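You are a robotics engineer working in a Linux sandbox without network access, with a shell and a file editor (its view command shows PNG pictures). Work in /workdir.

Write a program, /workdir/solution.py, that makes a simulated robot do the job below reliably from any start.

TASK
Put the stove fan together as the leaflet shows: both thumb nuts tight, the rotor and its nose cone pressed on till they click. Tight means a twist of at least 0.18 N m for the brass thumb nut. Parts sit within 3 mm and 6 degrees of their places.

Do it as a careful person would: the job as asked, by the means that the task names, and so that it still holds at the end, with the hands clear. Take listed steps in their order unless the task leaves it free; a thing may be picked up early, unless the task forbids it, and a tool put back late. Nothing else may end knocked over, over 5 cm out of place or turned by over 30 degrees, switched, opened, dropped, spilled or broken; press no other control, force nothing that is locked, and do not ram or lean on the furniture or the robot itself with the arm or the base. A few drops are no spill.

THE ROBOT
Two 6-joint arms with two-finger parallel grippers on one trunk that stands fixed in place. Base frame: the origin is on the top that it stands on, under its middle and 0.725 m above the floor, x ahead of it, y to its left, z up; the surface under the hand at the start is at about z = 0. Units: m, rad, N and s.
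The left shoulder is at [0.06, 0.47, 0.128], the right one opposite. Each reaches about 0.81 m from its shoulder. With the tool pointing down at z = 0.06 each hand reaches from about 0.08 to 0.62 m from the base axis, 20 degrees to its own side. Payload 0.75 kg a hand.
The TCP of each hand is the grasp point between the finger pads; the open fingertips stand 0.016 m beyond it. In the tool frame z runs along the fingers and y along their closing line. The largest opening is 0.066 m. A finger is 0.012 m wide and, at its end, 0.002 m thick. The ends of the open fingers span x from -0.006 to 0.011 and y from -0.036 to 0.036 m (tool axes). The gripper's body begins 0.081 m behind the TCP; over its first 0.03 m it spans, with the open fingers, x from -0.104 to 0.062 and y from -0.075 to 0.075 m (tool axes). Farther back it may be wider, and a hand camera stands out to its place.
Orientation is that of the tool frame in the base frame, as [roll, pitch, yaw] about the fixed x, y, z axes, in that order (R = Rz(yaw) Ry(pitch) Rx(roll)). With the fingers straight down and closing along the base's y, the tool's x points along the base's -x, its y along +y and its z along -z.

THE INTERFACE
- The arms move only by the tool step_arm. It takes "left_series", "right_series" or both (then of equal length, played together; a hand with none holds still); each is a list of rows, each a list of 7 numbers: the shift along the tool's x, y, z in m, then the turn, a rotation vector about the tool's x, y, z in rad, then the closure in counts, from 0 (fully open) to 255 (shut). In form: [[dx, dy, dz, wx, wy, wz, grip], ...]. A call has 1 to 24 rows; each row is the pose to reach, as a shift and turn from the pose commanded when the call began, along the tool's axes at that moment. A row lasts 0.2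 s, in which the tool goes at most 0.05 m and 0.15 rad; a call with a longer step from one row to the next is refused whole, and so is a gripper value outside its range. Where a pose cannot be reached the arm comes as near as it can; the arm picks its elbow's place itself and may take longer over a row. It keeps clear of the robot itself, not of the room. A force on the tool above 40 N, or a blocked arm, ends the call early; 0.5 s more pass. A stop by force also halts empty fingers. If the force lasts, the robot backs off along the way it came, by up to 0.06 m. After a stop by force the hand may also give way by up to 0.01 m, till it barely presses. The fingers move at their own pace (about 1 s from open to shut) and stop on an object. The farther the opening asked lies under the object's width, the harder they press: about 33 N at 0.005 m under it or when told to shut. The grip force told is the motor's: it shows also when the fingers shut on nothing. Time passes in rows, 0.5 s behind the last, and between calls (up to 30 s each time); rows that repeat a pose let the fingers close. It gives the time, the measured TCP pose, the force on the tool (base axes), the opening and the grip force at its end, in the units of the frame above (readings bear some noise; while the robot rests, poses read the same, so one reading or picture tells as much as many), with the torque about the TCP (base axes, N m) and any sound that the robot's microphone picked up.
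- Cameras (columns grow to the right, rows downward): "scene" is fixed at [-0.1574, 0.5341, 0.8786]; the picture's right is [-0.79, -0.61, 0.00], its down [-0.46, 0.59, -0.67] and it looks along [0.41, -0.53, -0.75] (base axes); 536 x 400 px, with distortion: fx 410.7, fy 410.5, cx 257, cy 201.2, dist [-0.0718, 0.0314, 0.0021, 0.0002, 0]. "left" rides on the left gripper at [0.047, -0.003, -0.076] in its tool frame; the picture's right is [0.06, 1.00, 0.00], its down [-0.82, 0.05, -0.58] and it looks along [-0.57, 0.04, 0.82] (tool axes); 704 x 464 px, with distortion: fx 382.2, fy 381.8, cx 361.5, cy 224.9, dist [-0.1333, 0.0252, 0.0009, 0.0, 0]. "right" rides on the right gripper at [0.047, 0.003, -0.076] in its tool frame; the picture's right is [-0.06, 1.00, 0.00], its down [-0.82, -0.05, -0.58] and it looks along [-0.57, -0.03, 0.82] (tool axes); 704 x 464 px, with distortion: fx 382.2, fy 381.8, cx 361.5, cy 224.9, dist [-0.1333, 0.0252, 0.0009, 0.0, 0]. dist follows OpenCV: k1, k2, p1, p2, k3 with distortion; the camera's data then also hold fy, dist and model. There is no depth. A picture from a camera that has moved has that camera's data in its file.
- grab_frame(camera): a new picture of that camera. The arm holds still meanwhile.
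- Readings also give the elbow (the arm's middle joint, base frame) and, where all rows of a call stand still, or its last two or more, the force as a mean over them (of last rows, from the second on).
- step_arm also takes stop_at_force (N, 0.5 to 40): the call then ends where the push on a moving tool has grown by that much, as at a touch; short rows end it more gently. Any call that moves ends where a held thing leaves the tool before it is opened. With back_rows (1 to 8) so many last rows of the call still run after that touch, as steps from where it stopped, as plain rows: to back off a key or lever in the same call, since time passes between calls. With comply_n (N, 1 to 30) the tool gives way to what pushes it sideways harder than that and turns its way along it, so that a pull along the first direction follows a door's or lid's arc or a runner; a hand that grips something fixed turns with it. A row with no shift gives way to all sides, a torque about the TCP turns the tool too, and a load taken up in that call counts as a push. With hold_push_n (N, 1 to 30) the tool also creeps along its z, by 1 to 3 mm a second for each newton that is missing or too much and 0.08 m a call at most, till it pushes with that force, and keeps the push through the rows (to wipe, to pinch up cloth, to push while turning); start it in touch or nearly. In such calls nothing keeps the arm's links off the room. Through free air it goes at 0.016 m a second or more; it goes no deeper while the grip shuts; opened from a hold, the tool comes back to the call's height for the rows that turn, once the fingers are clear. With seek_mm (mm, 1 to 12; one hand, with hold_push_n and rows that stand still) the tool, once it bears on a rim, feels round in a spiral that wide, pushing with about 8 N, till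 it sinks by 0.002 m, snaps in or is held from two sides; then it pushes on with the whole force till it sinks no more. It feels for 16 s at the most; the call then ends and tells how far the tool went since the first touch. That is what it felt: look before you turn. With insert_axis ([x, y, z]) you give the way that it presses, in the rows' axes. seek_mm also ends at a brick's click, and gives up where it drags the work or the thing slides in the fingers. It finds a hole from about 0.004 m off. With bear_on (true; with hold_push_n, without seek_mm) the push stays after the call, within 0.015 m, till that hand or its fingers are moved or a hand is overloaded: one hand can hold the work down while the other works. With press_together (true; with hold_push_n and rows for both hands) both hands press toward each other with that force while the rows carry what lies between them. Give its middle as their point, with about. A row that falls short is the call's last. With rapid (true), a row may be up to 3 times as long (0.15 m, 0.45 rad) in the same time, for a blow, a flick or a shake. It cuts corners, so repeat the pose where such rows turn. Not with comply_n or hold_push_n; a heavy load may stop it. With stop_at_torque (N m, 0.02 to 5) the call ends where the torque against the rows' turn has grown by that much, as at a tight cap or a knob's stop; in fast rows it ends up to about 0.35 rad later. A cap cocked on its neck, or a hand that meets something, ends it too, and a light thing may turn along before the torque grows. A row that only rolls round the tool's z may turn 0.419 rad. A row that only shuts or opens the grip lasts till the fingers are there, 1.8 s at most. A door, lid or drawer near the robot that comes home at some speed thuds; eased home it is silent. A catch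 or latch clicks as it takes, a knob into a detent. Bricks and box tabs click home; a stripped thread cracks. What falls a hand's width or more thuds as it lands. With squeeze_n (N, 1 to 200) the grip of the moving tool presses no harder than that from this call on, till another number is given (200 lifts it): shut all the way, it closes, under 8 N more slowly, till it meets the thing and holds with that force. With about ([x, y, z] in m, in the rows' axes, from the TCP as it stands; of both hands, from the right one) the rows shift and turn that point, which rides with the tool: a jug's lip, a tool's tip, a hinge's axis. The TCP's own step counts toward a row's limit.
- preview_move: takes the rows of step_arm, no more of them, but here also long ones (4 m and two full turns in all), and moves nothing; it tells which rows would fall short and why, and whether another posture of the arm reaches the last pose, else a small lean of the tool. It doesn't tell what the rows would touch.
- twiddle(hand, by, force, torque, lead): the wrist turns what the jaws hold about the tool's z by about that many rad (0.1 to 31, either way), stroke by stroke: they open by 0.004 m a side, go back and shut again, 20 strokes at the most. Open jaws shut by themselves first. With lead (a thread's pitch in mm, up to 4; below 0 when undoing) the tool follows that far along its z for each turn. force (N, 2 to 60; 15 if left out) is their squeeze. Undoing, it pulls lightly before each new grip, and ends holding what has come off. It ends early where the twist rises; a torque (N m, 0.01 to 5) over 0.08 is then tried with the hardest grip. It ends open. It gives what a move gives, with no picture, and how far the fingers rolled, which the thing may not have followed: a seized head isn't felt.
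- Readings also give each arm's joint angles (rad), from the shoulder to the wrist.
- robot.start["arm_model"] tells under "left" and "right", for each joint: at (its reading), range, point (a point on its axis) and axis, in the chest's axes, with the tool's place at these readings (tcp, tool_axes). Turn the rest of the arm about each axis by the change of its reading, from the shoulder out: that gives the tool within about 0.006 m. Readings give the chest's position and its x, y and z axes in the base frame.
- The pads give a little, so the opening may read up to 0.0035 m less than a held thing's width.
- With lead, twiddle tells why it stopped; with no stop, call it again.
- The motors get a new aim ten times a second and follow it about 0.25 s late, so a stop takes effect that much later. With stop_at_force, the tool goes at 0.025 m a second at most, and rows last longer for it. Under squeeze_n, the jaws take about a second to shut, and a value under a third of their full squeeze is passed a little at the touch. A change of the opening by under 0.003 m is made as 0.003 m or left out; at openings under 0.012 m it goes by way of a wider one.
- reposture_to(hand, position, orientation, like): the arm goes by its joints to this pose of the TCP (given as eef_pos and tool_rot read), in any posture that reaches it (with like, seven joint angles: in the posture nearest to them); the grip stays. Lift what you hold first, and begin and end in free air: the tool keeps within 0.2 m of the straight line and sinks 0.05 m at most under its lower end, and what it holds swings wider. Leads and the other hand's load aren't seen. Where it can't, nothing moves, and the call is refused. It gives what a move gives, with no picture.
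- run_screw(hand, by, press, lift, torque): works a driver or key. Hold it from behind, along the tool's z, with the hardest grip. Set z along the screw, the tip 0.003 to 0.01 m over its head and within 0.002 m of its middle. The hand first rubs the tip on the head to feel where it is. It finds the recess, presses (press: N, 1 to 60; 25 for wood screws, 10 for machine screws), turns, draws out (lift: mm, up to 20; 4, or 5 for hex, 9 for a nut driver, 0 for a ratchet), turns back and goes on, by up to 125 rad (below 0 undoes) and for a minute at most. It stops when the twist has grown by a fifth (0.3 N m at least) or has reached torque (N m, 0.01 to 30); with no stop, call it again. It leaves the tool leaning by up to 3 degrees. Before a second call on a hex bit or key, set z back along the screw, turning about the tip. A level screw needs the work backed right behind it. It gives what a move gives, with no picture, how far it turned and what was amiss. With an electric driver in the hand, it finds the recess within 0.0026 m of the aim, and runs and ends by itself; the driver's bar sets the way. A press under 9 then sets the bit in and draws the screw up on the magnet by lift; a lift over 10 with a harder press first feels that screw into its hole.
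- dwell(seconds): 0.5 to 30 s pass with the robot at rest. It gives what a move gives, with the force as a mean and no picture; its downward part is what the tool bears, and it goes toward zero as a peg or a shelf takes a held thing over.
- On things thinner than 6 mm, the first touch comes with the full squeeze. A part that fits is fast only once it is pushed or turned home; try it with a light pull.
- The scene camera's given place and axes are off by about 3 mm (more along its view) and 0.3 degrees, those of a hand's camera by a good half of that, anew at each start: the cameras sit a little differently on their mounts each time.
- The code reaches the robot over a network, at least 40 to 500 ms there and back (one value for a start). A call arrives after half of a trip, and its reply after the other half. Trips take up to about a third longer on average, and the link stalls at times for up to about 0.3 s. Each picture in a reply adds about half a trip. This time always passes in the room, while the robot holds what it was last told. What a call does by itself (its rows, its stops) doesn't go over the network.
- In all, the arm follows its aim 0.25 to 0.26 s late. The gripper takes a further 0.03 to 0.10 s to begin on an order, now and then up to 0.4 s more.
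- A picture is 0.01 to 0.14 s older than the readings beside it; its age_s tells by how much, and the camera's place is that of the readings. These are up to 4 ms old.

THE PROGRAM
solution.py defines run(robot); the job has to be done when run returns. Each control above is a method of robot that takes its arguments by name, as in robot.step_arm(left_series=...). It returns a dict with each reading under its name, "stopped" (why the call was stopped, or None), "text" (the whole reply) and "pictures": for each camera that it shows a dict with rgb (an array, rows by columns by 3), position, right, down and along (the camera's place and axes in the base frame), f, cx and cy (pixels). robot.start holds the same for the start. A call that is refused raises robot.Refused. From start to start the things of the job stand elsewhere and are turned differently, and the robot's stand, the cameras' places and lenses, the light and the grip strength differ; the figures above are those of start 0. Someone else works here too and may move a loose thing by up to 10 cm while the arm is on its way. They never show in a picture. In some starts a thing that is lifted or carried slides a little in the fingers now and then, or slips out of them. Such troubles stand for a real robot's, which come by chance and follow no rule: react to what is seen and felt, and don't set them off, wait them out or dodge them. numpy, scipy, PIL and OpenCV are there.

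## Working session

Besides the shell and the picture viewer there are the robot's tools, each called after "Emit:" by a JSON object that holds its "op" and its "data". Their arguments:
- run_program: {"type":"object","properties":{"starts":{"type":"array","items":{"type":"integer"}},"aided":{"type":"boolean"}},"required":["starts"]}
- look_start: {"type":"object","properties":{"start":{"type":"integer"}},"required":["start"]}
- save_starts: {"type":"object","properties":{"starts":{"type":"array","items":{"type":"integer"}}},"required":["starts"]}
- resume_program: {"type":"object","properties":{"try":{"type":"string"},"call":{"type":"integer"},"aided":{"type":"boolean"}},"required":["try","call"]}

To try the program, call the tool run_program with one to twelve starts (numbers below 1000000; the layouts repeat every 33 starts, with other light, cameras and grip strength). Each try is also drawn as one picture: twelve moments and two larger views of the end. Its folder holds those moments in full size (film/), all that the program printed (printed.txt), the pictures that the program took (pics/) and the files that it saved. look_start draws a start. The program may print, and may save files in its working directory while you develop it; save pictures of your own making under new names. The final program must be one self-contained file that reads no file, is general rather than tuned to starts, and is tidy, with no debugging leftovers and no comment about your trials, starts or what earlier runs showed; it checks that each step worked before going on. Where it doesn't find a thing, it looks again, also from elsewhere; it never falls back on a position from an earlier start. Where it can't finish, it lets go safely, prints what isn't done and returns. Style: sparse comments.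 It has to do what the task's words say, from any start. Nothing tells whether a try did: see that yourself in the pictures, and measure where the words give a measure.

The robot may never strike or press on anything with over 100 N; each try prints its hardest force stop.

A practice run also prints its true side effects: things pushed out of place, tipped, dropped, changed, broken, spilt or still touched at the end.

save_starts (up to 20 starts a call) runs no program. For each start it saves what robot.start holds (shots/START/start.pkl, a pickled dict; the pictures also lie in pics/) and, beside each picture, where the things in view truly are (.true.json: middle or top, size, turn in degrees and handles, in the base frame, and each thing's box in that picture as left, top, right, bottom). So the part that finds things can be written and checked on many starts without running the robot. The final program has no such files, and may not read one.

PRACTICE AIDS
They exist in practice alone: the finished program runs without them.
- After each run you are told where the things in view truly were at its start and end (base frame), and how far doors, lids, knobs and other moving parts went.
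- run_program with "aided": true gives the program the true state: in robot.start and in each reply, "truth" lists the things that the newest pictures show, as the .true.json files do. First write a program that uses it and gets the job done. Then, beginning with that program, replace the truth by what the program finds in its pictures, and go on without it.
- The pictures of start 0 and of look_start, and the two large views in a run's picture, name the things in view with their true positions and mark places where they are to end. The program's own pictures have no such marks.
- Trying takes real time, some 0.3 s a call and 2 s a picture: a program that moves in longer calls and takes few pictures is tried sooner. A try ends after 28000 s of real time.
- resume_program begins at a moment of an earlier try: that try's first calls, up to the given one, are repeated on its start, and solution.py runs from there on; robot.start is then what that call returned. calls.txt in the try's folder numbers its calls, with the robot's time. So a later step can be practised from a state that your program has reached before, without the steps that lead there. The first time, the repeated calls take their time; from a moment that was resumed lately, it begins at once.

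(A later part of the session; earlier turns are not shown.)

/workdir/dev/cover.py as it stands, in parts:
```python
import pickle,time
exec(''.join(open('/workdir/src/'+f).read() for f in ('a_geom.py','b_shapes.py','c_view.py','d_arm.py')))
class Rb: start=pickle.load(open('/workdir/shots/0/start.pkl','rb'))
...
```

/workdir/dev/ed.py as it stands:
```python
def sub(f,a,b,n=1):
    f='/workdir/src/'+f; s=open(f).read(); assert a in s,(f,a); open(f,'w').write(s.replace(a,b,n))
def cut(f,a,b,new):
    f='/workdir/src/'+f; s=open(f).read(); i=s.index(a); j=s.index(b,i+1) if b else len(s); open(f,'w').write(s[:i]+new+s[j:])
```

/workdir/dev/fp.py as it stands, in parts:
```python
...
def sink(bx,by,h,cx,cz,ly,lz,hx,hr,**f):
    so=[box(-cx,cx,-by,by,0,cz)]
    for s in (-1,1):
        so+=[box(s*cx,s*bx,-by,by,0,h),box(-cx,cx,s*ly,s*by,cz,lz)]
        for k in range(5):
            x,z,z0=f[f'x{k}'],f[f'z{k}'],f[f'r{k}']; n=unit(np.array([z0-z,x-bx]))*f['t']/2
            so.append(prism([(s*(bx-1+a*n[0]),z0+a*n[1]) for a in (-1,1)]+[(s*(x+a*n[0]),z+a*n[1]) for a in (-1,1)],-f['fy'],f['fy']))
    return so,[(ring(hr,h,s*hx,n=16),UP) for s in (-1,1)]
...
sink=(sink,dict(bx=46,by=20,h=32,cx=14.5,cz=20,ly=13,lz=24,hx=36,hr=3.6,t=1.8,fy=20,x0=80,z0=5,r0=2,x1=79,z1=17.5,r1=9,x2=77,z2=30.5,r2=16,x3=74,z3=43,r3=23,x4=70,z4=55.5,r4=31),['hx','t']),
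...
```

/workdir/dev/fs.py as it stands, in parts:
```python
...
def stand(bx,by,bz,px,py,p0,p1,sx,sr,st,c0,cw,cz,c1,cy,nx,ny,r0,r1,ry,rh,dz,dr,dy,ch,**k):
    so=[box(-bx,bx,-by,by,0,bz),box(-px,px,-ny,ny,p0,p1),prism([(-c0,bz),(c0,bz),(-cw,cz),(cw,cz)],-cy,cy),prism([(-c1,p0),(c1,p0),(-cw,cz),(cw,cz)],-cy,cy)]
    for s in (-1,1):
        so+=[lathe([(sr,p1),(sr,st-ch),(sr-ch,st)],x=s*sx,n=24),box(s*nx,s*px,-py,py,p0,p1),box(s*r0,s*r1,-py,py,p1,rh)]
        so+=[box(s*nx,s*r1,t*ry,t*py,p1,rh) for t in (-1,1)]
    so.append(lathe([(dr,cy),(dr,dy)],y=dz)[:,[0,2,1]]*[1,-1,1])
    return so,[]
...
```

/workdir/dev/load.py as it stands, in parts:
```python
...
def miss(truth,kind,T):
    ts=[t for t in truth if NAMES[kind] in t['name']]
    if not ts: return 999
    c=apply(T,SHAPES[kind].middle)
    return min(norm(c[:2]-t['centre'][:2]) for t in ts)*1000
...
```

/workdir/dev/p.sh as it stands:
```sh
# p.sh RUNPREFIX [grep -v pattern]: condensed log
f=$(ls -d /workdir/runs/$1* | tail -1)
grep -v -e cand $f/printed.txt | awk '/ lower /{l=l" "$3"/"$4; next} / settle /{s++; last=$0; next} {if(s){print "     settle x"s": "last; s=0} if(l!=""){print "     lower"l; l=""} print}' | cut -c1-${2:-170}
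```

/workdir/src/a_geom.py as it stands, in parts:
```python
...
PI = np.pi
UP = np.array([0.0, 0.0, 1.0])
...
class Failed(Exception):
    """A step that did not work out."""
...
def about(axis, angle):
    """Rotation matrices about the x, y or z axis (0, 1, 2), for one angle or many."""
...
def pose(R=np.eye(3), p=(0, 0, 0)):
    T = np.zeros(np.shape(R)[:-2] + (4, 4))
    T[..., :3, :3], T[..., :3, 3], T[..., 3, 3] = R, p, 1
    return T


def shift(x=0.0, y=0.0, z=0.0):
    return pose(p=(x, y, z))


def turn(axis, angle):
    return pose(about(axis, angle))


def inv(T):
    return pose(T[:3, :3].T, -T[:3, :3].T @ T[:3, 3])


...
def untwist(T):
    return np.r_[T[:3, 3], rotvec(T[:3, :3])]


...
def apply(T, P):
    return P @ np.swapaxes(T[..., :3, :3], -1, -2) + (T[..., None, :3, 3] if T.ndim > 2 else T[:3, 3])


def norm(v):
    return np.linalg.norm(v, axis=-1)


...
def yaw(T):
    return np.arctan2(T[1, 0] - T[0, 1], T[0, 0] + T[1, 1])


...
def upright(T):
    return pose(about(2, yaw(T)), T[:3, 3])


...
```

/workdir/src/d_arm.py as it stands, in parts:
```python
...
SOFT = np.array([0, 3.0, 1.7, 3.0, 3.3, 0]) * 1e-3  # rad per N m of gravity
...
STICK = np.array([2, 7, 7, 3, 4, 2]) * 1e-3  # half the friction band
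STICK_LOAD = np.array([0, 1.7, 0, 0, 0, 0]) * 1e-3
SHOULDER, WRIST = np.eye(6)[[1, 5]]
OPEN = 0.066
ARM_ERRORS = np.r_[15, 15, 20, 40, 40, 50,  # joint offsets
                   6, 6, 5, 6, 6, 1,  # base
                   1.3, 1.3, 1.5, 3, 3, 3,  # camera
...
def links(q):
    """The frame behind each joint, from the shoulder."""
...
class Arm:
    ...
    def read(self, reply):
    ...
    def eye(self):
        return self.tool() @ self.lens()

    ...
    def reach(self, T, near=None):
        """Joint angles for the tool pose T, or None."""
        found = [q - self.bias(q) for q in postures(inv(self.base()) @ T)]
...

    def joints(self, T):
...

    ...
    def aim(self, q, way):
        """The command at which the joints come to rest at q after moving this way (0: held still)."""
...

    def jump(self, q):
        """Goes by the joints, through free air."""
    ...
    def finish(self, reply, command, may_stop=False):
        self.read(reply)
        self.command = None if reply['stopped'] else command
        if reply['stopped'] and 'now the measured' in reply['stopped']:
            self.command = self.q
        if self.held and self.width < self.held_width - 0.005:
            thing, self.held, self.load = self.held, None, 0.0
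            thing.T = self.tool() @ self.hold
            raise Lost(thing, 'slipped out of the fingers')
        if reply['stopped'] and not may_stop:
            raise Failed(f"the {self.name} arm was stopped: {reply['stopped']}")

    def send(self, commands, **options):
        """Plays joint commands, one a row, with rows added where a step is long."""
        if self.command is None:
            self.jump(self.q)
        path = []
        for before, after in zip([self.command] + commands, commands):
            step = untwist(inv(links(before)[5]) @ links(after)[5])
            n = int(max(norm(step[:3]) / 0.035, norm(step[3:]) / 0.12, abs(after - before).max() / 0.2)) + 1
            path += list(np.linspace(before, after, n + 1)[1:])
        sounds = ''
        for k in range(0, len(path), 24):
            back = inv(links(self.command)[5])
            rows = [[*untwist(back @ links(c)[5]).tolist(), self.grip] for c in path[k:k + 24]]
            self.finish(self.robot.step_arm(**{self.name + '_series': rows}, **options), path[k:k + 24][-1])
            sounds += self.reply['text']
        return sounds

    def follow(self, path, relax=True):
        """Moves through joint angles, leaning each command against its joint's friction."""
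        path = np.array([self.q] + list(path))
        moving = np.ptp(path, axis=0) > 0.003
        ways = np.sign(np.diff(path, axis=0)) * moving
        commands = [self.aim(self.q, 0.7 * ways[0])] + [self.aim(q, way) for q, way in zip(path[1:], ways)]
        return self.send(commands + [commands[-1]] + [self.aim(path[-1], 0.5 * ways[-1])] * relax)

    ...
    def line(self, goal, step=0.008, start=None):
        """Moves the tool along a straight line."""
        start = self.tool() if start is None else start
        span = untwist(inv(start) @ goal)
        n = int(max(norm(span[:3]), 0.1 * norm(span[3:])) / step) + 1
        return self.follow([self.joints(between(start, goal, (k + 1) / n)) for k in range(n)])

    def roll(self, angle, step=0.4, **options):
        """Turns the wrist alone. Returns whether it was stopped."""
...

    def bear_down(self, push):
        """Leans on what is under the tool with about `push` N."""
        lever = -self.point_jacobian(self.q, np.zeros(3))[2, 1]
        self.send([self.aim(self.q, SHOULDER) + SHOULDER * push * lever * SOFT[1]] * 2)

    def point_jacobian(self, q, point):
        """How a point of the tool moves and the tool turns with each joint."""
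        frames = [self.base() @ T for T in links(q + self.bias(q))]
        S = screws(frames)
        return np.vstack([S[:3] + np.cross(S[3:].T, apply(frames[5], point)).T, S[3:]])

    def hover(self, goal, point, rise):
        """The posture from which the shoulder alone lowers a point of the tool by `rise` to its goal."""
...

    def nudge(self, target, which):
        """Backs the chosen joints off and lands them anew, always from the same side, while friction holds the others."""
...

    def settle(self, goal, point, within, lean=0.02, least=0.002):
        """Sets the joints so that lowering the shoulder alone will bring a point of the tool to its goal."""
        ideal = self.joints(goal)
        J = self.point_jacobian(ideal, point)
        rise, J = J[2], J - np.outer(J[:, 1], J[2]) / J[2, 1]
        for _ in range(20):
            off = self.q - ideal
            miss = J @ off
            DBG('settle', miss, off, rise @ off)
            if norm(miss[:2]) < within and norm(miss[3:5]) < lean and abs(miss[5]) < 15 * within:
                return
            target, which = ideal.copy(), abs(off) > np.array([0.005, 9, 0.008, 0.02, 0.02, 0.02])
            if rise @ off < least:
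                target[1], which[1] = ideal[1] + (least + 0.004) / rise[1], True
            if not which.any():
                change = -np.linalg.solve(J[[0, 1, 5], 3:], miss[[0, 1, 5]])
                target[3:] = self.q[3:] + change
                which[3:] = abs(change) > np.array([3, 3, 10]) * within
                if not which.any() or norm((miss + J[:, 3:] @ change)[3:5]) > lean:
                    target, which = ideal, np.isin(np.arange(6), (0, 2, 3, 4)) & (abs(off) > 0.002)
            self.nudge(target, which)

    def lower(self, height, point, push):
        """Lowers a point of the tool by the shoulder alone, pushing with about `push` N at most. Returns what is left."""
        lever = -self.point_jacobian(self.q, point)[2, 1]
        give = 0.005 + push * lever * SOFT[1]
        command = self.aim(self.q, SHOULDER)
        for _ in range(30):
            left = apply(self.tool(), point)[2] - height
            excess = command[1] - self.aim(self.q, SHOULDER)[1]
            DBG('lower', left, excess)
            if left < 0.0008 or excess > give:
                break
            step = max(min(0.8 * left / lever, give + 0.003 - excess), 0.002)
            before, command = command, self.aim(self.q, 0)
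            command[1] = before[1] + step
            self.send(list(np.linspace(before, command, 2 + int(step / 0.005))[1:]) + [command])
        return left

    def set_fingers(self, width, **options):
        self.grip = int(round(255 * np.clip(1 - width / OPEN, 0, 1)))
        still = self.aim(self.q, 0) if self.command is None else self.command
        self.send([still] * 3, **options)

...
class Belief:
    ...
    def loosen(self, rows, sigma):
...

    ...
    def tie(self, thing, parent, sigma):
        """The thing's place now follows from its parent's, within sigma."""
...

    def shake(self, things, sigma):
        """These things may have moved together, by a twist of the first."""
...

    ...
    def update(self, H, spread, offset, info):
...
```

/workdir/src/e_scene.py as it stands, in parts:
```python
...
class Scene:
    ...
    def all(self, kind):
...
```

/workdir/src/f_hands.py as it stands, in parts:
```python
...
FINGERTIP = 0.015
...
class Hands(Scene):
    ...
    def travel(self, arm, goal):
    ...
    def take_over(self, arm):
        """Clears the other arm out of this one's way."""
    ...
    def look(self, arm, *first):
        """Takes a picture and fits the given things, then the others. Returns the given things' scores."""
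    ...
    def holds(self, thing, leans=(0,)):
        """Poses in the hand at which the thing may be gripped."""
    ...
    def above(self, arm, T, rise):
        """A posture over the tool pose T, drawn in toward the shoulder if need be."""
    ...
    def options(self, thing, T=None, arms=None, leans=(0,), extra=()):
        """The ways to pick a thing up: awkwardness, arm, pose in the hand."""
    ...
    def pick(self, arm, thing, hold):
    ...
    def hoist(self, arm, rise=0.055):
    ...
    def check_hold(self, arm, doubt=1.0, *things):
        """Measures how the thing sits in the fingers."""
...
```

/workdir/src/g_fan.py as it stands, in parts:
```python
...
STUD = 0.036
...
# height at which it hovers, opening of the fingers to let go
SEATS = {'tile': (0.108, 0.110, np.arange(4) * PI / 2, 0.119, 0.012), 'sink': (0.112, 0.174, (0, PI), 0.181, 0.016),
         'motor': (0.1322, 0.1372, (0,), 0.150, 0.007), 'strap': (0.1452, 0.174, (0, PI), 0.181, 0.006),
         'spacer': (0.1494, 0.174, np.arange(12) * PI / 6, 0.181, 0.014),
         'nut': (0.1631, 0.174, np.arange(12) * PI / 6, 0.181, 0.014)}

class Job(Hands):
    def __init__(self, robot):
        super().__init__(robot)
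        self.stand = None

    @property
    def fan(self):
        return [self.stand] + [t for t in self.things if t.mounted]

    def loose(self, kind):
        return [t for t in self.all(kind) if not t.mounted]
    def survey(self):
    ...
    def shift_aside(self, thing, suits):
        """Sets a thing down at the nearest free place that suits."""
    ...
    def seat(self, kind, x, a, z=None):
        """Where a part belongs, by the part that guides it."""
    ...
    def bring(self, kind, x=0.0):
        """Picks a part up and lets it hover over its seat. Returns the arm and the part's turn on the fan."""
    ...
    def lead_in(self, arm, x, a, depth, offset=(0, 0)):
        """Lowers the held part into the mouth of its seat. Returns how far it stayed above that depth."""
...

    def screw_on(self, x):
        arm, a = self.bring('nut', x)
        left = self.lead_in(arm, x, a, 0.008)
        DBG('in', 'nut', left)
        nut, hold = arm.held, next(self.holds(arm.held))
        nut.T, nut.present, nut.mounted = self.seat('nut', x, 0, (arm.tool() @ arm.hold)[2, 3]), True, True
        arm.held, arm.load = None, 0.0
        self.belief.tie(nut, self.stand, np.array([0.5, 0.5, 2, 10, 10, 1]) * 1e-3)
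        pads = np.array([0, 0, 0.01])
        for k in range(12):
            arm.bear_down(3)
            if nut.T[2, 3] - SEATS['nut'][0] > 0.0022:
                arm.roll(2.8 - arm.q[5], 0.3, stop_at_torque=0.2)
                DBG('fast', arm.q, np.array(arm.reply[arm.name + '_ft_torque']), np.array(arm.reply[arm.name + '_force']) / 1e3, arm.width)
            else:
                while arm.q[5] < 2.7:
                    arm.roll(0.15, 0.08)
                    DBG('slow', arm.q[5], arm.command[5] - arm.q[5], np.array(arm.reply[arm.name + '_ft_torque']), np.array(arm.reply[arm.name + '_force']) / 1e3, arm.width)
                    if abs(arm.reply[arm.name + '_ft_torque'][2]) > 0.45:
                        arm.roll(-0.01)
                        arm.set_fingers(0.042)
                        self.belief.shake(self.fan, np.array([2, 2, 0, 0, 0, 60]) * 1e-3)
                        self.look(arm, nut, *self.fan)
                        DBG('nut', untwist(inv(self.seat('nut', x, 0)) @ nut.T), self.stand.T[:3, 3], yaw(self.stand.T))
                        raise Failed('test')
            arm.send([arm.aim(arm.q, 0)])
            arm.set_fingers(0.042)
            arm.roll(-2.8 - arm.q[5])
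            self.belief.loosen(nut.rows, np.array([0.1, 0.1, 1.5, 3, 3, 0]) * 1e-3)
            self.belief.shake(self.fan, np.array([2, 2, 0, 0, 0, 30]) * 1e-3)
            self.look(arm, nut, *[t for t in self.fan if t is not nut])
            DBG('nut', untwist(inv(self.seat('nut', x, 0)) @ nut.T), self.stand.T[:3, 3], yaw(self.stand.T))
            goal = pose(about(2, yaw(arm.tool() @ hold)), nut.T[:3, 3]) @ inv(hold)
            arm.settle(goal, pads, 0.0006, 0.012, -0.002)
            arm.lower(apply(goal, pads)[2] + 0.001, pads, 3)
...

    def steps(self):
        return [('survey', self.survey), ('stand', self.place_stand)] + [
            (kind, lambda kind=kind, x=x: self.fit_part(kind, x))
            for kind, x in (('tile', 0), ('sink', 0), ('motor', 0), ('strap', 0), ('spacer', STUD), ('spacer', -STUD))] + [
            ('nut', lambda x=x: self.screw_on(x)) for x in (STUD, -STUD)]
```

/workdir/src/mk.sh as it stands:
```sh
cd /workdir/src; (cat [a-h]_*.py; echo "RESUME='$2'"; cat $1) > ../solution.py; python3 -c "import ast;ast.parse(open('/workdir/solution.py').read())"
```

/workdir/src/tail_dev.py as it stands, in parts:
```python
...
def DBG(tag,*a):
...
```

Emit:
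{"op": "run_program", "data": {"starts": [12], "aided": true}}

```text
start 12: the program ran to its end; ended at 188 s after 76 calls; force stops 0; side effects: none; picture: runs/018_start12/film.png
truly, at the start (base frame, m): stove fan stand middle [0.192, -0.126, 0.087], turned -87.0 degrees; thermoelectric tile middle [0.321, 0.231, 0.016], turned -61.0 degrees; finned heat sink middle [0.184, 0.074, 0.028], turned -142.0 degrees; fan motor middle [0.375, 0.021, 0.014], turned -122.0 degrees; motor strap middle [0.03, 0.155, 0.009], turned 104.0 degrees; steel spacer middle [0.226, 0.35, 0.007], turned -153.0 degrees; steel spacer middle [0.307, -0.435, 0.007], turned -101.0 degrees; brass thumb nut middle [0.32, -0.106, 0.008], turned -92.0 degrees; brass thumb nut middle [0.375, -0.085, 0.008], turned -28.0 degrees; three-vaned rotor middle [0.227, -0.315, 0.016], turned -164.0 degrees; nose cone middle [0.434, -0.308, 0.01], turned -63.0 degrees; tile rest middle [0.321, 0.231, 0.007], turned -61.0 degrees
truly, at the end (base frame, m): stove fan stand middle [0.192, -0.126, 0.087], turned -87.0 degrees; thermoelectric tile middle [0.321, 0.231, 0.016], turned -61.0 degrees; finned heat sink middle [0.184, 0.074, 0.028], turned -142.0 degrees; fan motor middle [0.375, 0.021, 0.014], turned -122.0 degrees; motor strap middle [0.03, 0.155, 0.009], turned 104.0 degrees; steel spacer middle [0.226, 0.35, 0.007], turned -153.0 degrees; steel spacer middle [0.307, -0.435, 0.007], turned -101.0 degrees; brass thumb nut middle [0.32, -0.106, 0.008], turned -92.0 degrees; brass thumb nut middle [0.375, -0.085, 0.008], turned -28.0 degrees; three-vaned rotor middle [0.227, -0.315, 0.016], turned -164.0 degrees; nose cone middle [0.434, -0.308, 0.01],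 turned -63.0 degrees; tile rest middle [0.321, 0.231, 0.007], turned -61.0 degrees
0 kp -17.9 [[ 1.47 -1.8   1.8  -1.8 ]
 [-0.04  0.08 -0.   -0.  ]]
1 kp -34.8 [[-15.29 -27.46 -15.7  -27.58]
 [ -0.44   0.18  -0.56  -0.34]]
2 kp -198.1 [[ -9.92 -11.6   -6.43 -13.1 ]
 [ -0.29   1.25  -0.51  -0.4 ]]
3 kp -17.3 [[ 1.54 -1.45  1.52 -1.41]
 [-0.06  0.01 -0.02  0.01]]
4 kp -49.1 [[ 3.41 -5.88  3.25 -3.8 ]
 [ 0.42  0.65 -0.3   0.28]]
5 kp -4.3 [[ 1.8  -1.8   1.8  -1.8 ]
 [-0.01 -0.   -0.02 -0.  ]]
0 moved kp -42.3 [ 2.41 -0.15 -4.98  0.16]
1 moved kp -11.1 [ -7.81   0.59 -45.9    1.01]
2 moved kp -119.2 [  5.63  -0.95 -11.46   1.09]
3 moved kp -14.0 [ 4.98 -0.08 -2.28  0.02]
4 moved kp 2.9 [ 5.29 -0.02 -5.02 -0.05]
5 moved kp 0.2 [ 5.   -0.01 -5.   -0.01]
0 kp -685.7 [[ 1.87  0.56  1.8   2.27]
 [-0.14  0.24  0.3   0.51]]
1 kp -13.7 [[ -3.84 -16.34  -3.42 -16.61]
 [ -0.06   0.06  -0.05   0.19]]
2 kp -105.4 [[ -0.44 -11.    -0.84 -14.72]
 [ -0.39   0.93  -0.59   0.67]]
3 kp -42.4 [[ 9.93  4.82  4.54 -0.83]
 [-0.31 -0.14 -0.22  0.06]]
4 kp -29.9 [[ 2.22 -2.03  3.69 -5.01]
 [-0.14 -0.09 -0.2   0.14]]
5 kp -1.3 [[ 1.8  -1.8   1.8  -1.8 ]
 [-0.    0.02  0.04  0.02]]
0 moved kp -45.4 [ 7.28 -0.29 -2.64  0.16]
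1 moved kp -42.0 [ -0.1   -0.18 -27.56   0.97]
2 moved kp -173.8 [ -0.04  -0.87 -11.04   1.05]
3 moved kp 123.7 [10.6  -0.08  8.95 -0.28]
4 moved kp -68.9 [ 5.65 -0.56 -4.42  0.13]
5 moved kp -1.1 [ 3.   -0.04 -7.   -0.03]
```

```bash
cd /workdir/dev; python3 - <<'EOF'
from ed import *
sub('d_arm.py','SHOULDER, WRIST','GAINS = np.array([43, 265, 227, 10, 37, 10.4])  # N m per rad\nSHOULDER, WRIST')
cut('d_arm.py','    def bear_down(','    def point_jacobian(','''    def pressing(self, force, torque=(0, 0, 0), point=np.zeros(3)):
        """The command with which the tool, where it stands, bears on something with this force and torque."""
        load = np.r_[force, torque] @ self.point_jacobian(self.q, point)
        return self.aim(self.q, np.clip(load / GAINS / STICK, -0.5, 0.5)) + load / GAINS

    def relax(self):
        self.send([self.aim(self.q, 0)] * 2)

''')
sub('d_arm.py','give = 0.005 + push * lever * SOFT[1]','give = 0.005 + push * lever / GAINS[1]')
sub('f_hands.py','''        arm.send([arm.aim(arm.q, 0)])
''','''        arm.relax()
''')
cut('d_arm.py','            target, which = ideal.copy(), abs(off) >','            self.nudge(target, which)','''            change = -np.linalg.solve(J[[0, 1, 5], 3:], miss[[0, 1, 5]])
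            target = self.q + np.r_[0, 0, 0, change]
            which = abs(target - self.q) > np.array([1, 1, 1, 2.5, 2.5, 10]) * within
            if rise @ off < least:
                target[1], which = ideal[1] + (least + 0.004) / rise[1], SHOULDER > 0
            elif not which.any() or norm((miss + J[:, 3:] @ change)[3:5]) > lean:
                target, which = ideal, abs(off) > np.array([0.002, 9, 0.005, 0.003, 0.003, 0.01])
''')
cut('g_fan.py','SEATS = {','\n\nclass Job','''SEATS = {'tile': (0.108, 0.110, np.arange(4) * PI / 2, 0.119, 0.012), 'sink': (0.112, 0.174, (0, PI), 0.182, 0.016),
         'motor': (0.1325, 0.1375, (0,), 0.151, 0.007), 'strap': (0.1455, 0.174, (0, PI), 0.182, 0.006),
         'spacer': (0.1499, 0.174, np.arange(12) * PI / 6, 0.182, 0.014),
         'nut': (0.1639, 0.174, np.arange(12) * PI / 6, 0.182, 0.014)}
LEAD = 0.001 / (2 * PI)  # of the studs' thread, per rad
STROKE = 2.8
PADS = np.array([0, 0, 0.01])
''')
cut('g_fan.py','    def screw_on(','    def steps(','''    def take_nut(self, arm, nut):
        """Grips a nut on its stud, with the wrist wound back for a stroke."""
        hold = next(self.holds(nut))

        def goal():
            tool = arm.tool(np.r_[arm.joints(shift(*nut.T[:3, 3]) @ upright(arm.tool() @ hold) @ shift(*-(arm.tool() @ hold)[:3, 3] * 0) @ inv(hold))[:5], -STROKE])
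            return pose(about(2, yaw(tool @ hold)), nut.T[:3, 3]) @ inv(hold)

        q = min((q for a in (0, 2, 4) for q in [arm.reach(pose(about(2, a), nut.T[:3, 3]) @ inv(hold))] if q is not None), key=lambda q: abs(q[5]))
        facing = about(2, yaw(arm.tool(np.r_[q[:5], -STROKE]) @ hold))
        if norm((arm.tool() @ hold - nut.T)[:3, 3]) > 0.012:
            self.take_over(arm)
            arm.set_fingers(OPEN)
            self.travel(arm, self.above(arm, pose(facing, nut.T[:3, 3]) @ inv(hold), 0.045))
            self.watch(arm, nut)
            arm.set_fingers(0.042)
            arm.line(arm.tool(arm.hover(pose(facing, nut.T[:3, 3]) @ inv(hold), PADS, 0.005)))
        else:
            arm.roll(-STROKE - arm.q[5])
        self.watch(arm, nut)
        tool = pose(facing, nut.T[:3, 3]) @ inv(hold)
        arm.settle(tool, PADS, 0.0008, 0.02, -0.003)
        arm.lower(apply(tool, PADS)[2] + 0.001, PADS, 3)
        DBG('regrip', untwist(inv(tool) @ arm.tool()), nut.T[2, 3] - SEATS['nut'][0], self.stand.T[:2, 3], yaw(self.stand.T))
        arm.set_fingers(0)

    def watch(self, arm, part):
        """Finds the fan again after it may have been dragged a little."""
        self.belief.shake(self.fan, np.array([2, 2, 0, 0, 0, 30]) * 1e-3)
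        return self.look(arm, part, *[t for t in self.fan if t is not part])

    def stroke(self, arm, nut, angle, step):
        """Turns the gripped nut by up to this angle. Returns whether it came up snug."""
        start, snug = arm.q[5], False
        end = min(start + angle, STROKE)
        arm.send([arm.pressing(-1.0 * UP)] * 2)
        while not snug and arm.q[5] < end - 0.05:
            snug = arm.roll(min(end - arm.q[5], 21 * step), step, stop_at_torque=0.12)
        nut.T = shift(z=-LEAD * (arm.q[5] - start)) @ nut.T
        self.belief.loosen(nut.rows, np.array([0.1, 0.1, 0.3, 3, 3, 0]) * 1e-3)
        DBG('stroke', arm.q[5] - start, snug, np.array(arm.reply[arm.name + '_ft_torque']), arm.width)
        return snug

    def let_nut_go(self, arm):
        arm.relax()
        arm.set_fingers(0.042)

    def leave_nut(self, arm):
        arm.line(shift(z=0.025) @ arm.tool(), 0.004)
        self.hoist(arm, 0.025)

    def run_down(self, x):
        """Starts a nut on its stud and turns it down to just over its spacer, so that the sink stays level."""
        arm, a = self.bring('nut', x)
        left = self.lead_in(arm, x, a, 0.008)
        DBG('in', 'nut', left)
        nut = arm.held
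        nut.T, nut.present, nut.mounted = self.seat('nut', x, 0, (arm.tool() @ arm.hold)[2, 3]), True, True
        arm.held, arm.load = None, 0.0
        self.belief.tie(nut, self.stand, np.array([0.5, 0.5, 0.7, 10, 10, 1]) * 1e-3)
        for _ in range(12):
            snug = self.stroke(arm, nut, (nut.T[2, 3] - SEATS['nut'][0] - 0.001) / LEAD, 0.3)
            self.let_nut_go(arm)
            if snug or nut.T[2, 3] - SEATS['nut'][0] < 0.0012:
                break
            self.take_nut(arm, nut)
        self.leave_nut(arm)

    def tighten(self, k, torque=0.3):
        nut = [t for t in self.fan if t.kind == 'nut'][k]
        arm = self.right
        for _ in range(5):
            self.take_nut(arm, nut)
            tight = self.stroke(arm, nut, 2 * STROKE, 0.1) and self.wring(arm, torque)
            self.let_nut_go(arm)
            if tight:
                self.watch(arm, nut)
                DBG('tight', nut.T[2, 3] - SEATS['nut'][0], self.stand.T[:2, 3], yaw(self.stand.T))
                return self.leave_nut(arm)
        raise Failed('a thumb nut does not come tight')

    def wring(self, arm, torque):
        """Twists the gripped nut while holding the fan down by it. Returns whether the nut withstood the torque."""
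        arm.send([arm.pressing(-12 * UP)] * 3)
        for _ in range(25):
            before = arm.q[5]
            arm.send([arm.pressing(-12 * UP, -torque * UP)] * 3)
            DBG('wring', arm.q[5] - before, np.array(arm.reply[arm.name + '_ft_torque']), np.array(arm.reply[arm.name + '_force']) / 1e3, arm.width, arm.tool()[:3, 3])
            if arm.q[5] - before < 0.002:
                return True
        return False

''')
cut('g_fan.py','''        def goal():
''','''        q = min((q for a''','')
sub('g_fan.py','''            ('nut', lambda x=x: self.screw_on(x)) for x in (STUD, -STUD)]''','''            ('nut', lambda x=x: self.run_down(x)) for x in (STUD, -STUD)] + [
            ('tight', lambda k=k: self.tighten(k)) for k in (1, 0, 1)]''')
EOF
cd ../src; sh mk.sh tail_dev.py /workdir/runs/016_start12/ck08.pkl
```

```text
(no output)
```

Emit:
{"op": "resume_program", "data": {"try": "016_start12", "call": 393, "aided": true}}

```text
start 12: the program ran to its end; ended at 1007 s after 237 calls; force stops 0; side effects: none; picture: runs/019_start12/film.png
truly, at the start (base frame, m): stove fan stand middle [0.192, -0.126, 0.087], turned -87.0 degrees; thermoelectric tile middle [0.321, 0.231, 0.016], turned -61.0 degrees; finned heat sink middle [0.184, 0.074, 0.028], turned -142.0 degrees; fan motor middle [0.375, 0.021, 0.014], turned -122.0 degrees; motor strap middle [0.03, 0.155, 0.009], turned 104.0 degrees; steel spacer middle [0.226, 0.35, 0.007], turned -153.0 degrees; steel spacer middle [0.307, -0.435, 0.007], turned -101.0 degrees; brass thumb nut middle [0.32, -0.106, 0.008], turned -92.0 degrees; brass thumb nut middle [0.375, -0.085, 0.008], turned -28.0 degrees; three-vaned rotor middle [0.227, -0.315, 0.016], turned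 -164.0 degrees; nose cone middle [0.434, -0.308, 0.01], turned -63.0 degrees; tile rest middle [0.321, 0.231, 0.007], turned -61.0 degrees
truly, at the end (base frame, m): stove fan stand middle [0.194, -0.019, 0.087], turned -12.0 degrees; finned heat sink middle [0.194, -0.018, 0.14], turned -11.0 degrees; fan motor middle [0.191, -0.032, 0.147], turned -11.0 degrees; motor strap middle [0.193, -0.019, 0.155], turned 169.0 degrees; brass thumb nut middle [0.159, -0.011, 0.172], turned -28.0 degrees; brass thumb nut middle [0.229, -0.026, 0.172], turned -57.0 degrees; three-vaned rotor middle [0.227, -0.315, 0.016], turned -164.0 degrees; nose cone middle [0.434, -0.308, 0.01], turned -63.0 degrees; tile rest middle [0.32, 0.232, 0.007], turned -61.0 degrees
in row 15 (right hand): the torque grew by the amount asked; the commanded pose is now the measured one
 584 stroke 3456.0 True [-110.   40. -180.] 23.0
 586 wring 2.0 [ -60. -160.   40.] [-0.1  6.3  9.2] 23.0 [161.6  -9.  182.8]
 587 wring 0.0 [ 110. -210.   70.] [-2.2  2.9  5.2] 23.0 [161.6  -9.  182.8]
590 look right nut 0.88/1.0 stand 0.00/0.0 sink 0.52/0.4 motor 0.41/0.3 strap 0.00/0.0 nut 0.00/0.0 spacer 0.00/0.0 spacer 0.00/0.0 tile 0.78/0.3
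 590 tight 0.5 [198.9 -14.6] -144.4
===== 11 tight call 592
595 look right nut 0.91/1.0 stand 0.80/0.3 sink 0.64/0.5 motor 0.72/0.7 strap 0.72/0.4 nut 0.90/0.3 spacer 0.00/0.0 spacer 0.00/0.0 tile 0.00/0.0
598 look right nut 0.88/1.0 stand 0.78/0.3 sink 0.57/0.5 motor 0.51/0.4 strap 0.00/0.0 nut 0.00/0.0 spacer 0.00/0.0 spacer 0.00/0.0 tile 0.00/0.0
   598 settle [-0.4 -0.3  0.   4.1 -2.3 -2. ] [  0.9 -11.6   9.3  -0.7  -8.2   2.9] 2.8
   598 lower 1.8 0.0
   599 lower 1.2 1.1
   600 lower -0.5 -0.3
 600 regrip [-1.1 -0.7 -0.5  0.8  3.7 -1.2] 0.8 [201.3 -14.2] -193.0
   [604] stopped in row 10 (right hand): the torque grew by the amount asked; the commanded pose is now the measured one
 604 stroke 2988.0 True [-240.  -70. -190.] 23.0
 606 wring 1.0 [ 150. -170.   90.] [-1.4  1.4  6.9] 23.0 [235.8 -21.4 184.4]
609 look right nut 0.90/1.0 stand 0.00/0.0 sink 0.84/0.4 motor 0.58/0.4 strap 0.71/0.4 nut 0.86/0.7 spacer 0.00/0.0 spacer 0.00/0.0 tile 0.00/0.0
 609 tight 0.5 [200.8 -15.1] -183.6
===== 12 tight call 611
614 look right nut 0.90/1.0 stand 0.00/0.0 sink 0.67/0.5 motor 0.56/0.8 strap 0.77/0.4 nut 0.94/0.7 spacer 0.00/0.0 spacer 0.00/0.0 tile 0.00/0.0
617 look right nut 0.89/1.0 stand 0.00/0.0 sink 0.79/0.4 motor 0.58/0.5 strap 0.85/0.4 nut 0.88/0.8 spacer 0.00/0.0 spacer 0.00/0.0 tile 0.00/0.0
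   617 settle [ 0.3  1.5 -0.  -0.5 -4.7  4.9] [ 2.1 -2.3 -9.  -4.7  2.8 -2.8] 3.8
   618 settle [-0.6  0.4 -0.  -8.4 -1.3  7.4] [  2.8  -1.  -12.2  -3.   12.5  -4.6] 4.2
   618 lower 3.1 0.0
   619 lower 2.6 5.1
   620 lower -1.1 1.9
 620 regrip [ 0.1 -1.1  0.1 -5.6 -4.1 -8.1] 0.4 [201. -14.] -178.5
   [623] stopped in row 4 (right hand): the torque grew by the amount asked; the commanded pose is now the measured one
 623 stroke 260.0 True [-120.   30. -240.] 23.2
 625 wring 0.0 [  90. -100.  140.] [-0.8  4.6  9.2] 23.2 [167.1  -5.4 184.9]
628 look right nut 0.90/1.0 stand 0.00/0.0 sink 0.82/0.3 motor 0.64/0.6 strap 0.82/0.3 nut 0.93/0.4 spacer 0.00/0.0 spacer 0.00/0.0 tile 0.00/0.0
 628 tight 0.4 [201.1 -13.8] -180.3
```

```bash
cd /workdir; sh dev/p.sh 019 130 | grep -v -e look -e 'lower' -e hold | head -90
```

```text
===== 8 nut call 393
     settle x1:    406 settle [ 0.7 -0.1  0.  -1.3  2.7 -2.6] [-1.7 -8.6 -5.9  1.4  5.3  0.4] 6.0
 409 grip nut 23.2 [-0.6 -0.1 -0.6  0.3 -2.1  2.3]
     settle x6:    422 settle [-0.3 -0.4  0.  -2.3 -4.6  3.3] [ 2.5 -9.8  2.8 -5.1 -0.6 -1.4] 4.0
422 aimed [ 0.  -0.9  4.   8.3 -3.7  3.3]
 426 in nut 4.5
 428 stroke 1599.0 False [-40. -30.  10.] 23.2
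     settle x5:    436 settle [  0.6   0.    0.  -12.2  -3.1  -4.3] [  1.8  -0.6 -18.7  -7.2  17.8   5.4] 5.9
 437 regrip [ 0.6 -0.2 -1.6 -9.  -2.1  3.4] 6.2 [198.1  -4.7] -32.1
 440 stroke 5589.0 False [-150.  190.    0.] 23.2
     settle x2:    445 settle [  0.1   0.6  -0.  -12.3  -5.5   1. ] [  4.2  14.3 -20.5  -9.5  17.7   2.3] -1.0
 445 regrip [  0.7  -0.5   1.  -13.1  -7.3  -0.9] 5.3 [199.5  -5.5] -41.6
 448 stroke 5592.0 False [-100.  300.   40.] 23.2
     settle x1:    452 settle [  0.3   0.3   0.  -17.1  -5.8  -4.4] [  4.5  15.7 -25.2 -11.6  23.9   7.9] -0.3
 452 regrip [  0.5  -0.1   0.3 -16.2  -9.2   4.6] 4.7 [201.1  -5.9] -49.4
 455 stroke 5585.0 False [-90. 290.  60.] 23.2
     settle x2:    460 settle [  0.2   0.    0.   -4.7   1.8 -11.8] [-0.4 21.8 -8.7 -0.1  8.5 11.4] -8.2
 460 regrip [  1.1  -0.2   8.2  -8.1 -20.1  11.8] 3.7 [203.2  -7.6] -70.1
 463 stroke 5582.0 False [-80. 140.  80.] 23.0
     settle x1:    467 settle [ -0.5  -0.5   0.  -10.4  -3.3  -8.4] [ 3.4 24.3 -8.1 -6.9 11.7 11.3] -9.5
 467 regrip [  0.3  -0.4   9.5 -16.8 -23.4   8.5] 2.9 [204.3  -8.6] -82.4
 470 stroke 5592.0 False [-20. 240.  20.] 23.0
     settle x5:    478 settle [-0.5 -0.3  0.   6.6  2.6  3.3] [-1.3 -6.6 11.   4.9 -9.4 -4.4] -0.0
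 478 regrip [-0.6 -0.1  0.1  6.3  2.8 -3.3] 1.9 [201.9 -12.6] -93.9
 481 stroke 5404.0 False [-40.  10.  60.] 23.2
===== 9 nut call 485
     settle x1:    498 settle [ 0.3  0.   0.  -2.  -0.5  3. ] [  0.3 -14.4  -2.4  -1.8   2.4  -1.9] 7.2
 501 grip nut 24.8 [ 0.1  0.5  1.3  4.4 -3.1 -2.5]
     settle x1:    509 settle [ 0.2 -0.5  0.   0.7 -0.1 -3.9] [ -0.7 -19.1   3.9   0.1  -2.1   3.2] 7.9
509 aimed [ -1.3  -0.1   7.8  -2.  -17.1  -3.9]
 513 in nut 4.6
 515 stroke 1368.0 False [  0. 150.  40.] 24.8
     settle x1:    519 settle [ 0.4 -0.3  0.  -9.1  2.3 -4.4] [ -1.    6.8 -11.3   0.2  13.6   3.4] 0.2
 519 regrip [ 0.   0.5 -0.2 -3.2 -8.5  4.4] 6.0 [202.6 -14.1] -99.0
 522 stroke 5587.0 False [-150.  100.   20.] 24.6
     settle x1:    526 settle [  0.   -0.5   0.  -13.5   3.1  -8.4] [ -0.3   8.6 -15.3   0.   19.5   8.1] 0.5
 526 regrip [ -0.4   0.3  -0.5  -4.8 -11.9   8.4] 5.2 [202.5 -14.4] -95.3
 529 stroke 5587.0 False [-160.  170.   40.] 23.2
     settle x2:    534 settle [ -0.5   0.6   0.  -15.7   7.2  -4.6] [ -0.2  14.1 -25.2   3.5  26.    4.5] 0.9
 534 regrip [  0.2  -0.7  -0.9  -2.3 -15.2   4.5] 4.3 [201.6 -15.3] -88.2
 537 stroke 5587.0 False [120. 110.  70.] 23.2
     settle x1:    541 settle [  0.4   0.2   0.  -13.    7.7  -3.1] [ -2.8   8.1 -21.3   4.6  22.1   0.5] 2.5
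 543 regrip [  0.2  -0.7  -0.6   1.  -15.2  -0.2] 3.5 [201.3 -14.3] -105.4
 546 stroke 5587.0 False [-130.  140.   90.] 23.2
     settle x1:    550 settle [ -0.1   0.7   0.  -11.5  10.   -0.8] [ -2.7  13.6 -22.5   7.2  21.7  -1.7] 0.3
 550 regrip [  0.6  -0.4  -0.3   1.9 -14.7   0.7] 2.7 [201.  -13.8] -113.7
 553 stroke 5594.0 False [290. -90.  50.] 23.2
     settle x6:    562 settle [0.2 0.3 0.  9.3 1.7 0.9] [ -1.9  -3.8   9.6   3.7 -12.2  -2.7] -1.1
 562 regrip [ 0.4  0.   1.1  5.7  4.5 -0.9] 1.9 [199.9 -14.9] -106.3
 565 stroke 5591.0 False [ -30. -100.   50.] 23.2
===== 10 tight call 569
     settle x2:    576 settle [-0.2  0.6  0.   4.6  3.2  0.2] [-1.1 -9.6  1.3  4.1 -4.2 -1.3] 4.1
 580 regrip [ 0.6 -0.9  2.6  3.2 -1.7 -1.1] 1.2 [198.3 -14.7] -106.8
   [584] stopped in row 15 (right hand): the torque grew by the amount asked; the commanded pose is now the measured one
 584 stroke 3456.0 True [-110.   40. -180.] 23.0
 586 wring 2.0 [ -60. -160.   40.] [-0.1  6.3  9.2] 23.0 [161.6  -9.  182.8]
 587 wring 0.0 [ 110. -210.   70.] [-2.2  2.9  5.2] 23.0 [161.6  -9.  182.8]
 590 tight 0.5 [198.9 -14.6] -144.4
===== 11 tight call 592
     settle x1:    598 settle [-0.4 -0.3  0.   4.1 -2.3 -2. ] [  0.9 -11.6   9.3  -0.7  -8.2   2.9] 2.8
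 600 regrip [-1.1 -0.7 -0.5  0.8  3.7 -1.2] 0.8 [201.3 -14.2] -193.0
   [604] stopped in row 10 (right hand): the torque grew by the amount asked; the commanded pose is now the measured one
 604 stroke 2988.0 True [-240.  -70. -190.] 23.0
 606 wring 1.0 [ 150. -170.   90.] [-1.4  1.4  6.9] 23.0 [235.8 -21.4 184.4]
 609 tight 0.5 [200.8 -15.1] -183.6
===== 12 tight call 611
     settle x2:    618 settle [-0.6  0.4 -0.  -8.4 -1.3  7.4] [  2.8  -1.  -12.2  -3.   12.5  -4.6] 4.2
 620 regrip [ 0.1 -1.1  0.1 -5.6 -4.1 -8.1] 0.4 [201. -14.] -178.5
   [623] stopped in row 4 (right hand): the torque grew by the amount asked; the commanded pose is now the measured one
 623 stroke 260.0 True [-120.   30. -240.] 23.2
 625 wring 0.0 [  90. -100.  140.] [-0.8  4.6  9.2] 23.2 [167.1  -5.4 184.9]
 628 tight 0.4 [201.1 -13.8] -180.3
```

```bash
cd /workdir/dev; python3 - <<'EOF'
from ed import *
sub('d_arm.py','''        if reply['stopped'] and 'now the measured' in reply['stopped']:
            self.command = self.q
''','')
cut('d_arm.py','    def send(','    def follow(','''    def rows(self, commands):
        back = inv(links(self.command)[5])
        return {self.name + '_series': [[*untwist(back @ links(c)[5]).tolist(), self.grip] for c in commands]}

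    def send(self, commands):
        """Plays joint commands, one a row, with rows added where a step is long."""
        if self.command is None:
            self.jump(self.q)
        path = []
        for before, after in zip([self.command] + commands, commands):
            step = untwist(inv(links(before)[5]) @ links(after)[5])
            n = int(max(norm(step[:3]) / 0.035, norm(step[3:]) / 0.12, abs(after - before).max() / 0.2)) + 1
            path += list(np.linspace(before, after, n + 1)[1:])
        for k in range(0, len(path), 24):
            self.finish(self.robot.step_arm(**self.rows(path[k:k + 24])), path[k:k + 24][-1])

''')
sub('d_arm.py','def rows(self, commands)','def series(self, commands)')
sub('d_arm.py','**self.rows(path','**self.series(path')
sub('d_arm.py','return self.send(commands + [commands[-1]]','self.send(commands + [commands[-1]]')
sub('d_arm.py','return self.follow([self.joints','self.follow([self.joints')
sub('d_arm.py','''    def set_fingers(self, width, **options):''','''    def set_fingers(self, width):''')
sub('d_arm.py','''self.send([still] * 3, **options)''','''self.send([still] * 3)''')
cut('d_arm.py','    def pressing(','    def relax(','''    def pressing(self, force, torque=(0, 0, 0), q=None):
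        """The command with which the tool bears on something with this force and torque."""
        q = self.q if q is None else q
        give = np.r_[force, torque] @ self.point_jacobian(q, PADS) / GAINS
        return self.aim(q, np.clip(give / STICK, -0.5, 0.5)) + give

''')
sub('d_arm.py','OPEN = 0.066\n','OPEN = 0.066\nPADS = np.array([0, 0, 0.01])\n')
sub('g_fan.py','PADS = np.array([0, 0, 0.01])\n','')
sub('f_hands.py','''        pads = np.array([0, 0, 0.01])
''','')
sub('f_hands.py','pads','PADS',99)
cut('d_arm.py','    def settle(','    def lower(','''    def settle(self, goal, point, within, lean=0.02, least=0.002, level=False):
        """Brings a point of the tool in line with its goal, at least `least` short of it.

        The rest of the way is down by the shoulder alone, or along the fingers if the hand is level."""
        ideal = self.joints(goal)
        J = self.point_jacobian(ideal, point)
        if level:
            J = np.kron(np.eye(2), goal[:3, :3].T) @ J
            short, retreat = -J[2], -np.linalg.inv(J)[:, 2]
        else:
            short, retreat = J[2], SHOULDER / J[2, 1]
            J = J - np.outer(J[:, 1], J[2]) / J[2, 1]
        for _ in range(20):
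            off = self.q - ideal
            miss = J @ off
            DBG('settle', miss, off, short @ off)
            if norm(miss[:2]) < within and norm(miss[3:5]) < lean and abs(miss[5]) < 15 * within + level and short @ off > least:
                return
            change = -np.linalg.solve(J[[0, 1, 5], 3:], miss[[0, 1, 5]])
            target = self.q + np.r_[0, 0, 0, change]
            which = abs(target - self.q) > np.array([1, 1, 1, 2.5, 2.5, 10]) * within
            if short @ off < least:
                target, which = ideal + (least + 0.004) * retreat, retreat != 0
            elif not which.any() or norm((miss + J[:, 3:] @ change)[3:5]) > lean:
                target, which = ideal, abs(off) > np.array([0.002, 0.005 if level else 9, 0.005, 0.003, 0.003, 0.01])
            self.nudge(target, which)

''')
sub('g_fan.py','''            tight = self.stroke(arm, nut, 2 * STROKE, 0.1) and self.wring(arm, torque)''',
'''            tight = self.wring(arm, torque, 3) or self.stroke(arm, nut, 2 * STROKE, 0.1) and self.wring(arm, torque, 25)''')
sub('g_fan.py','def wring(self, arm, torque):','def wring(self, arm, torque, steps):')
sub('g_fan.py','''        for _ in range(25):
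            before = arm.q[5]''','''        for _ in range(steps):
            before = arm.q[5]''')
sub('g_fan.py','''    def steps(''','''    def axle(self, kind):
        """Where the rotor or the cone belongs."""
        motor = self.all('motor')[0]
        T = pose(about(2, yaw(self.stand.T)), motor.T[:3, 3]) @ shift(0, -0.0266, 0.014) @ turn(0, PI / 2)
        if kind == 'cone':
            T[:3, 3] = apply(self.all('rotor')[0].T, 0.0246 * UP)
        return T

    def level_tool(self, arm, kind, gap):
        """The tool's pose, camera up, with the held part on its axle and this gap to its place."""
        T = self.axle(kind) @ shift(z=gap)
        x = inv(arm.hold)[:3, 0]
        return T @ turn(2, PI / 2 - np.arctan2(x[1], x[0])) @ inv(arm.hold)

    def back_up(self):
        """Sets the left fingertips against the back of the sink."""
        arm = self.left
        arm.set_fingers(OPEN)

        def behind(gap):
            return (upright(self.stand.T) @ shift(0, 0.02 + FINGERTIP + gap, 0.137)
                    @ pose(np.array([[0, 0, 1], [-1, 0, 0], [0, -1, 0]]).T))
        self.travel(arm, arm.reach(behind(0.06)))
        for gap in (0.025, 0.008):
            self.watch(arm, self.all('sink')[0])
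            arm.line(behind(gap))
        self.watch(arm, self.all('sink')[0])
        arm.line(behind(0.0005), 0.002)

    def gap(self, arm, kind):
        """How far the held part is from its place, by a new picture."""
        self.belief.shake(self.fan, np.array([1, 2, 0, 10, 0, 10]) * 1e-3)
        self.check_hold(arm, 0.7, *self.fan)
        off = (inv(self.axle(kind)) @ arm.tool() @ arm.hold)[:3, 3]
        DBG('gap', kind, off)
        return off[2]

    def squeeze(self, goal):
        """Presses with the right hand against the left, harder and harder. Returns whether it clicked."""
        along = goal[:3, 2]
        postures_held = [self.left.q, self.right.joints(goal)]
        for force in (4, 8, 12, 16, 20, 24, 28, 31):
            commands = [arm.pressing(-arm.side * force * along, q=q) for arm, q in zip(self.arms, postures_held)]
            rows = {}
            for arm, command in zip(self.arms, commands):
                rows.update(arm.series(list(np.linspace(arm.command, command, 5)[1:]) + [command] * 3))
            reply = self.left.robot.step_arm(**rows)
            for arm, command in zip(self.arms, commands):
                arm.finish(reply, command)
            DBG('squeeze', force, np.array(reply['left_mean force']) / 1e3, np.array(reply['right_mean force']) / 1e3, untwist(inv(goal) @ self.right.tool()), self.left.tool()[:3, 3] - self.left.tool(postures_held[0])[:3, 3], self.right.width)
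            if 'click' in reply['text']:
                break
        rows = {}
        for arm in self.arms:
            rows.update(arm.series(list(np.linspace(arm.command, arm.aim(arm.q, 0), 9)[1:])))
        commands = [arm.aim(arm.q, 0) for arm in self.arms]
        eased = self.left.robot.step_arm(**rows)
        for arm, command in zip(self.arms, commands):
            arm.finish(eased, command)
        return 'click' in reply['text']

    def press_on(self, kind):
        arm, part = self.right, self.loose(kind)[0]
        depth = {'rotor': 0.0144, 'cone': 0.0074}[kind]
        if not self.options(part, arms=[arm]):
            self.shift_aside(part, lambda T: self.options(part, T, [arm]))
        self.pick(arm, part, self.options(part, arms=[arm])[0][2])
        self.hoist(arm)
        self.travel(arm, arm.reach(self.level_tool(arm, kind, depth + 0.045)))
        self.back_up()
        for standoff in (0.02, 0.004):
            self.gap(arm, kind)
            arm.line(self.level_tool(arm, kind, depth + standoff))
        for _ in range(4):
            self.gap(arm, kind)
            goal = self.level_tool(arm, kind, depth + 0.004)
            arm.settle(goal, arm.hold[:3, 3], 0.0005, 0.02, -0.002, True)
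            self.gap(arm, kind)
            arm.line(arm.tool() @ shift(z=0.010), 0.0015)
            if self.gap(arm, kind) < depth - 0.003:
                break
            arm.line(goal)
        else:
            raise Failed(f'the {kind} does not go on')
        clicked = self.squeeze(arm.tool() @ shift(z=self.gap(arm, kind)))
        DBG('clicked', clicked)
        self.gap(arm, kind)
        part.T, part.present, part.mounted = arm.tool() @ arm.hold, True, True
        arm.held, arm.load = None, 0.0
        self.belief.tie(part, self.stand, np.array([0.7, 0.7, 2, 15, 15, 100 * (kind == 'rotor')]) * 1e-3)
        arm.set_fingers(0.045)
        for hand in self.arms[::-1]:
            hand.line(hand.tool() @ shift(z=-0.045))
        arm.set_fingers(OPEN)
        self.watch(arm, part)
        DBG('pressed', (inv(self.axle(kind)) @ part.T)[:3, 3])

    def steps(''')
sub('g_fan.py','''for k in (1, 0, 1)]''','''for k in (1, 0, 1)] + [(kind, lambda kind=kind: self.press_on(kind)) for kind in ('rotor', 'cone')]''')
EOF
cat > t4.py <<'EOF'
exec(open('/workdir/dev/load.py').read())
st,sc,views=survey('/workdir/runs/015_start12')
np.set_printoptions(precision=2,suppress=True)
for x in (0.17,0.2,0.24):
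  for yw in (-0.3,0,0.3):
    F=shift(x,0)@turn(2,yw)
    Tl=F@shift(0,0.035,0.137)@pose(np.array([[0,0,1],[-1,0,0],[0,-1,0]]).T)
    Tr=F@shift(0,-0.06,0.146)@pose(np.array([[0,0,1],[1,0,0],[0,1,0]]).T)
    print(x,yw,np.linalg.det(Tl[:3,:3]),sc.left.reach(Tl),sc.left.reach(Tl@shift(z=-0.06)),sc.right.reach(Tr),sc.right.reach(Tr@shift(z=-0.085)))
EOF
python3 t4.py; cd ../src; sh mk.sh tail_dev.py /workdir/runs/019_start12/ck10.pkl
```

```text
0.17 -0.3 0.9999999999999999 [-0.94  0.31  2.28  1.   -1.26  2.69] [-0.76  0.25  2.4   1.15 -1.36  2.71] None None
0.17 0 1.0 None None [ 1.09  0.15  2.53 -0.53 -1.17 -2.92] [ 0.85  0.01  2.78 -0.75 -1.31 -2.9 ]
0.17 0.3 0.9999999999999999 None None [ 0.87  0.26  2.34 -1.07 -1.29 -2.67] [ 0.59  0.18  2.47 -1.32 -1.44 -2.67]
0.2 -0.3 0.9999999999999999 [-0.87  0.35  2.21  1.08 -1.28  2.64] [-0.69  0.3   2.32  1.23 -1.38  2.65] None None
0.2 0 1.0 [-1.03  0.25  2.4   0.59 -1.16  2.88] [-0.9   0.16  2.58  0.71 -1.27  2.89] [ 0.98  0.18  2.47 -0.64 -1.18 -2.86] [ 0.73  0.05  2.7  -0.88 -1.32 -2.85]
0.2 0.3 0.9999999999999999 None None [ 0.8   0.3   2.26 -1.14 -1.31 -2.62] [ 0.53  0.24  2.37 -1.37 -1.46 -2.63]
0.24 -0.3 0.9999999999999999 [-0.78  0.4   2.1   1.17 -1.3   2.57] [-0.61  0.36  2.2   1.31 -1.4   2.58] None None
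0.24 0 1.0 [-0.92  0.3   2.31  0.72 -1.16  2.8 ] [-0.77  0.21  2.48  0.85 -1.27  2.81] [ 0.86  0.23  2.38 -0.78 -1.18 -2.78] [ 0.61  0.11  2.59 -1.01 -1.33 -2.78]
0.24 0.3 0.9999999999999999 None None [ 0.71  0.36  2.14 -1.23 -1.33 -2.55] [ 0.46  0.31  2.24 -1.43 -1.48 -2.56]
```

```bash
cd /workdir/dev; python3 - <<'EOF'
from ed import *
sub('g_fan.py','return T @ turn(2, PI / 2 - np.arctan2(x[1], x[0])) @ inv(arm.hold)','return T @ turn(2, 0.8 - np.arctan2(x[1], x[0])) @ inv(arm.hold)')
sub('g_fan.py','''            return (upright(self.stand.T) @ shift(0, 0.02 + FINGERTIP + gap, 0.137)
                    @ pose(np.array([[0, 0, 1], [-1, 0, 0], [0, -1, 0]]).T))''','''            return upright(self.stand.T) @ shift(0, 0.02 + FINGERTIP + gap, 0.14) @ turn(0, PI / 2) @ turn(2, -PI / 2)''')
EOF
cd ../src; sh mk.sh tail_dev.py /workdir/runs/019_start12/ck10.pkl
```

```text
(no output)
```

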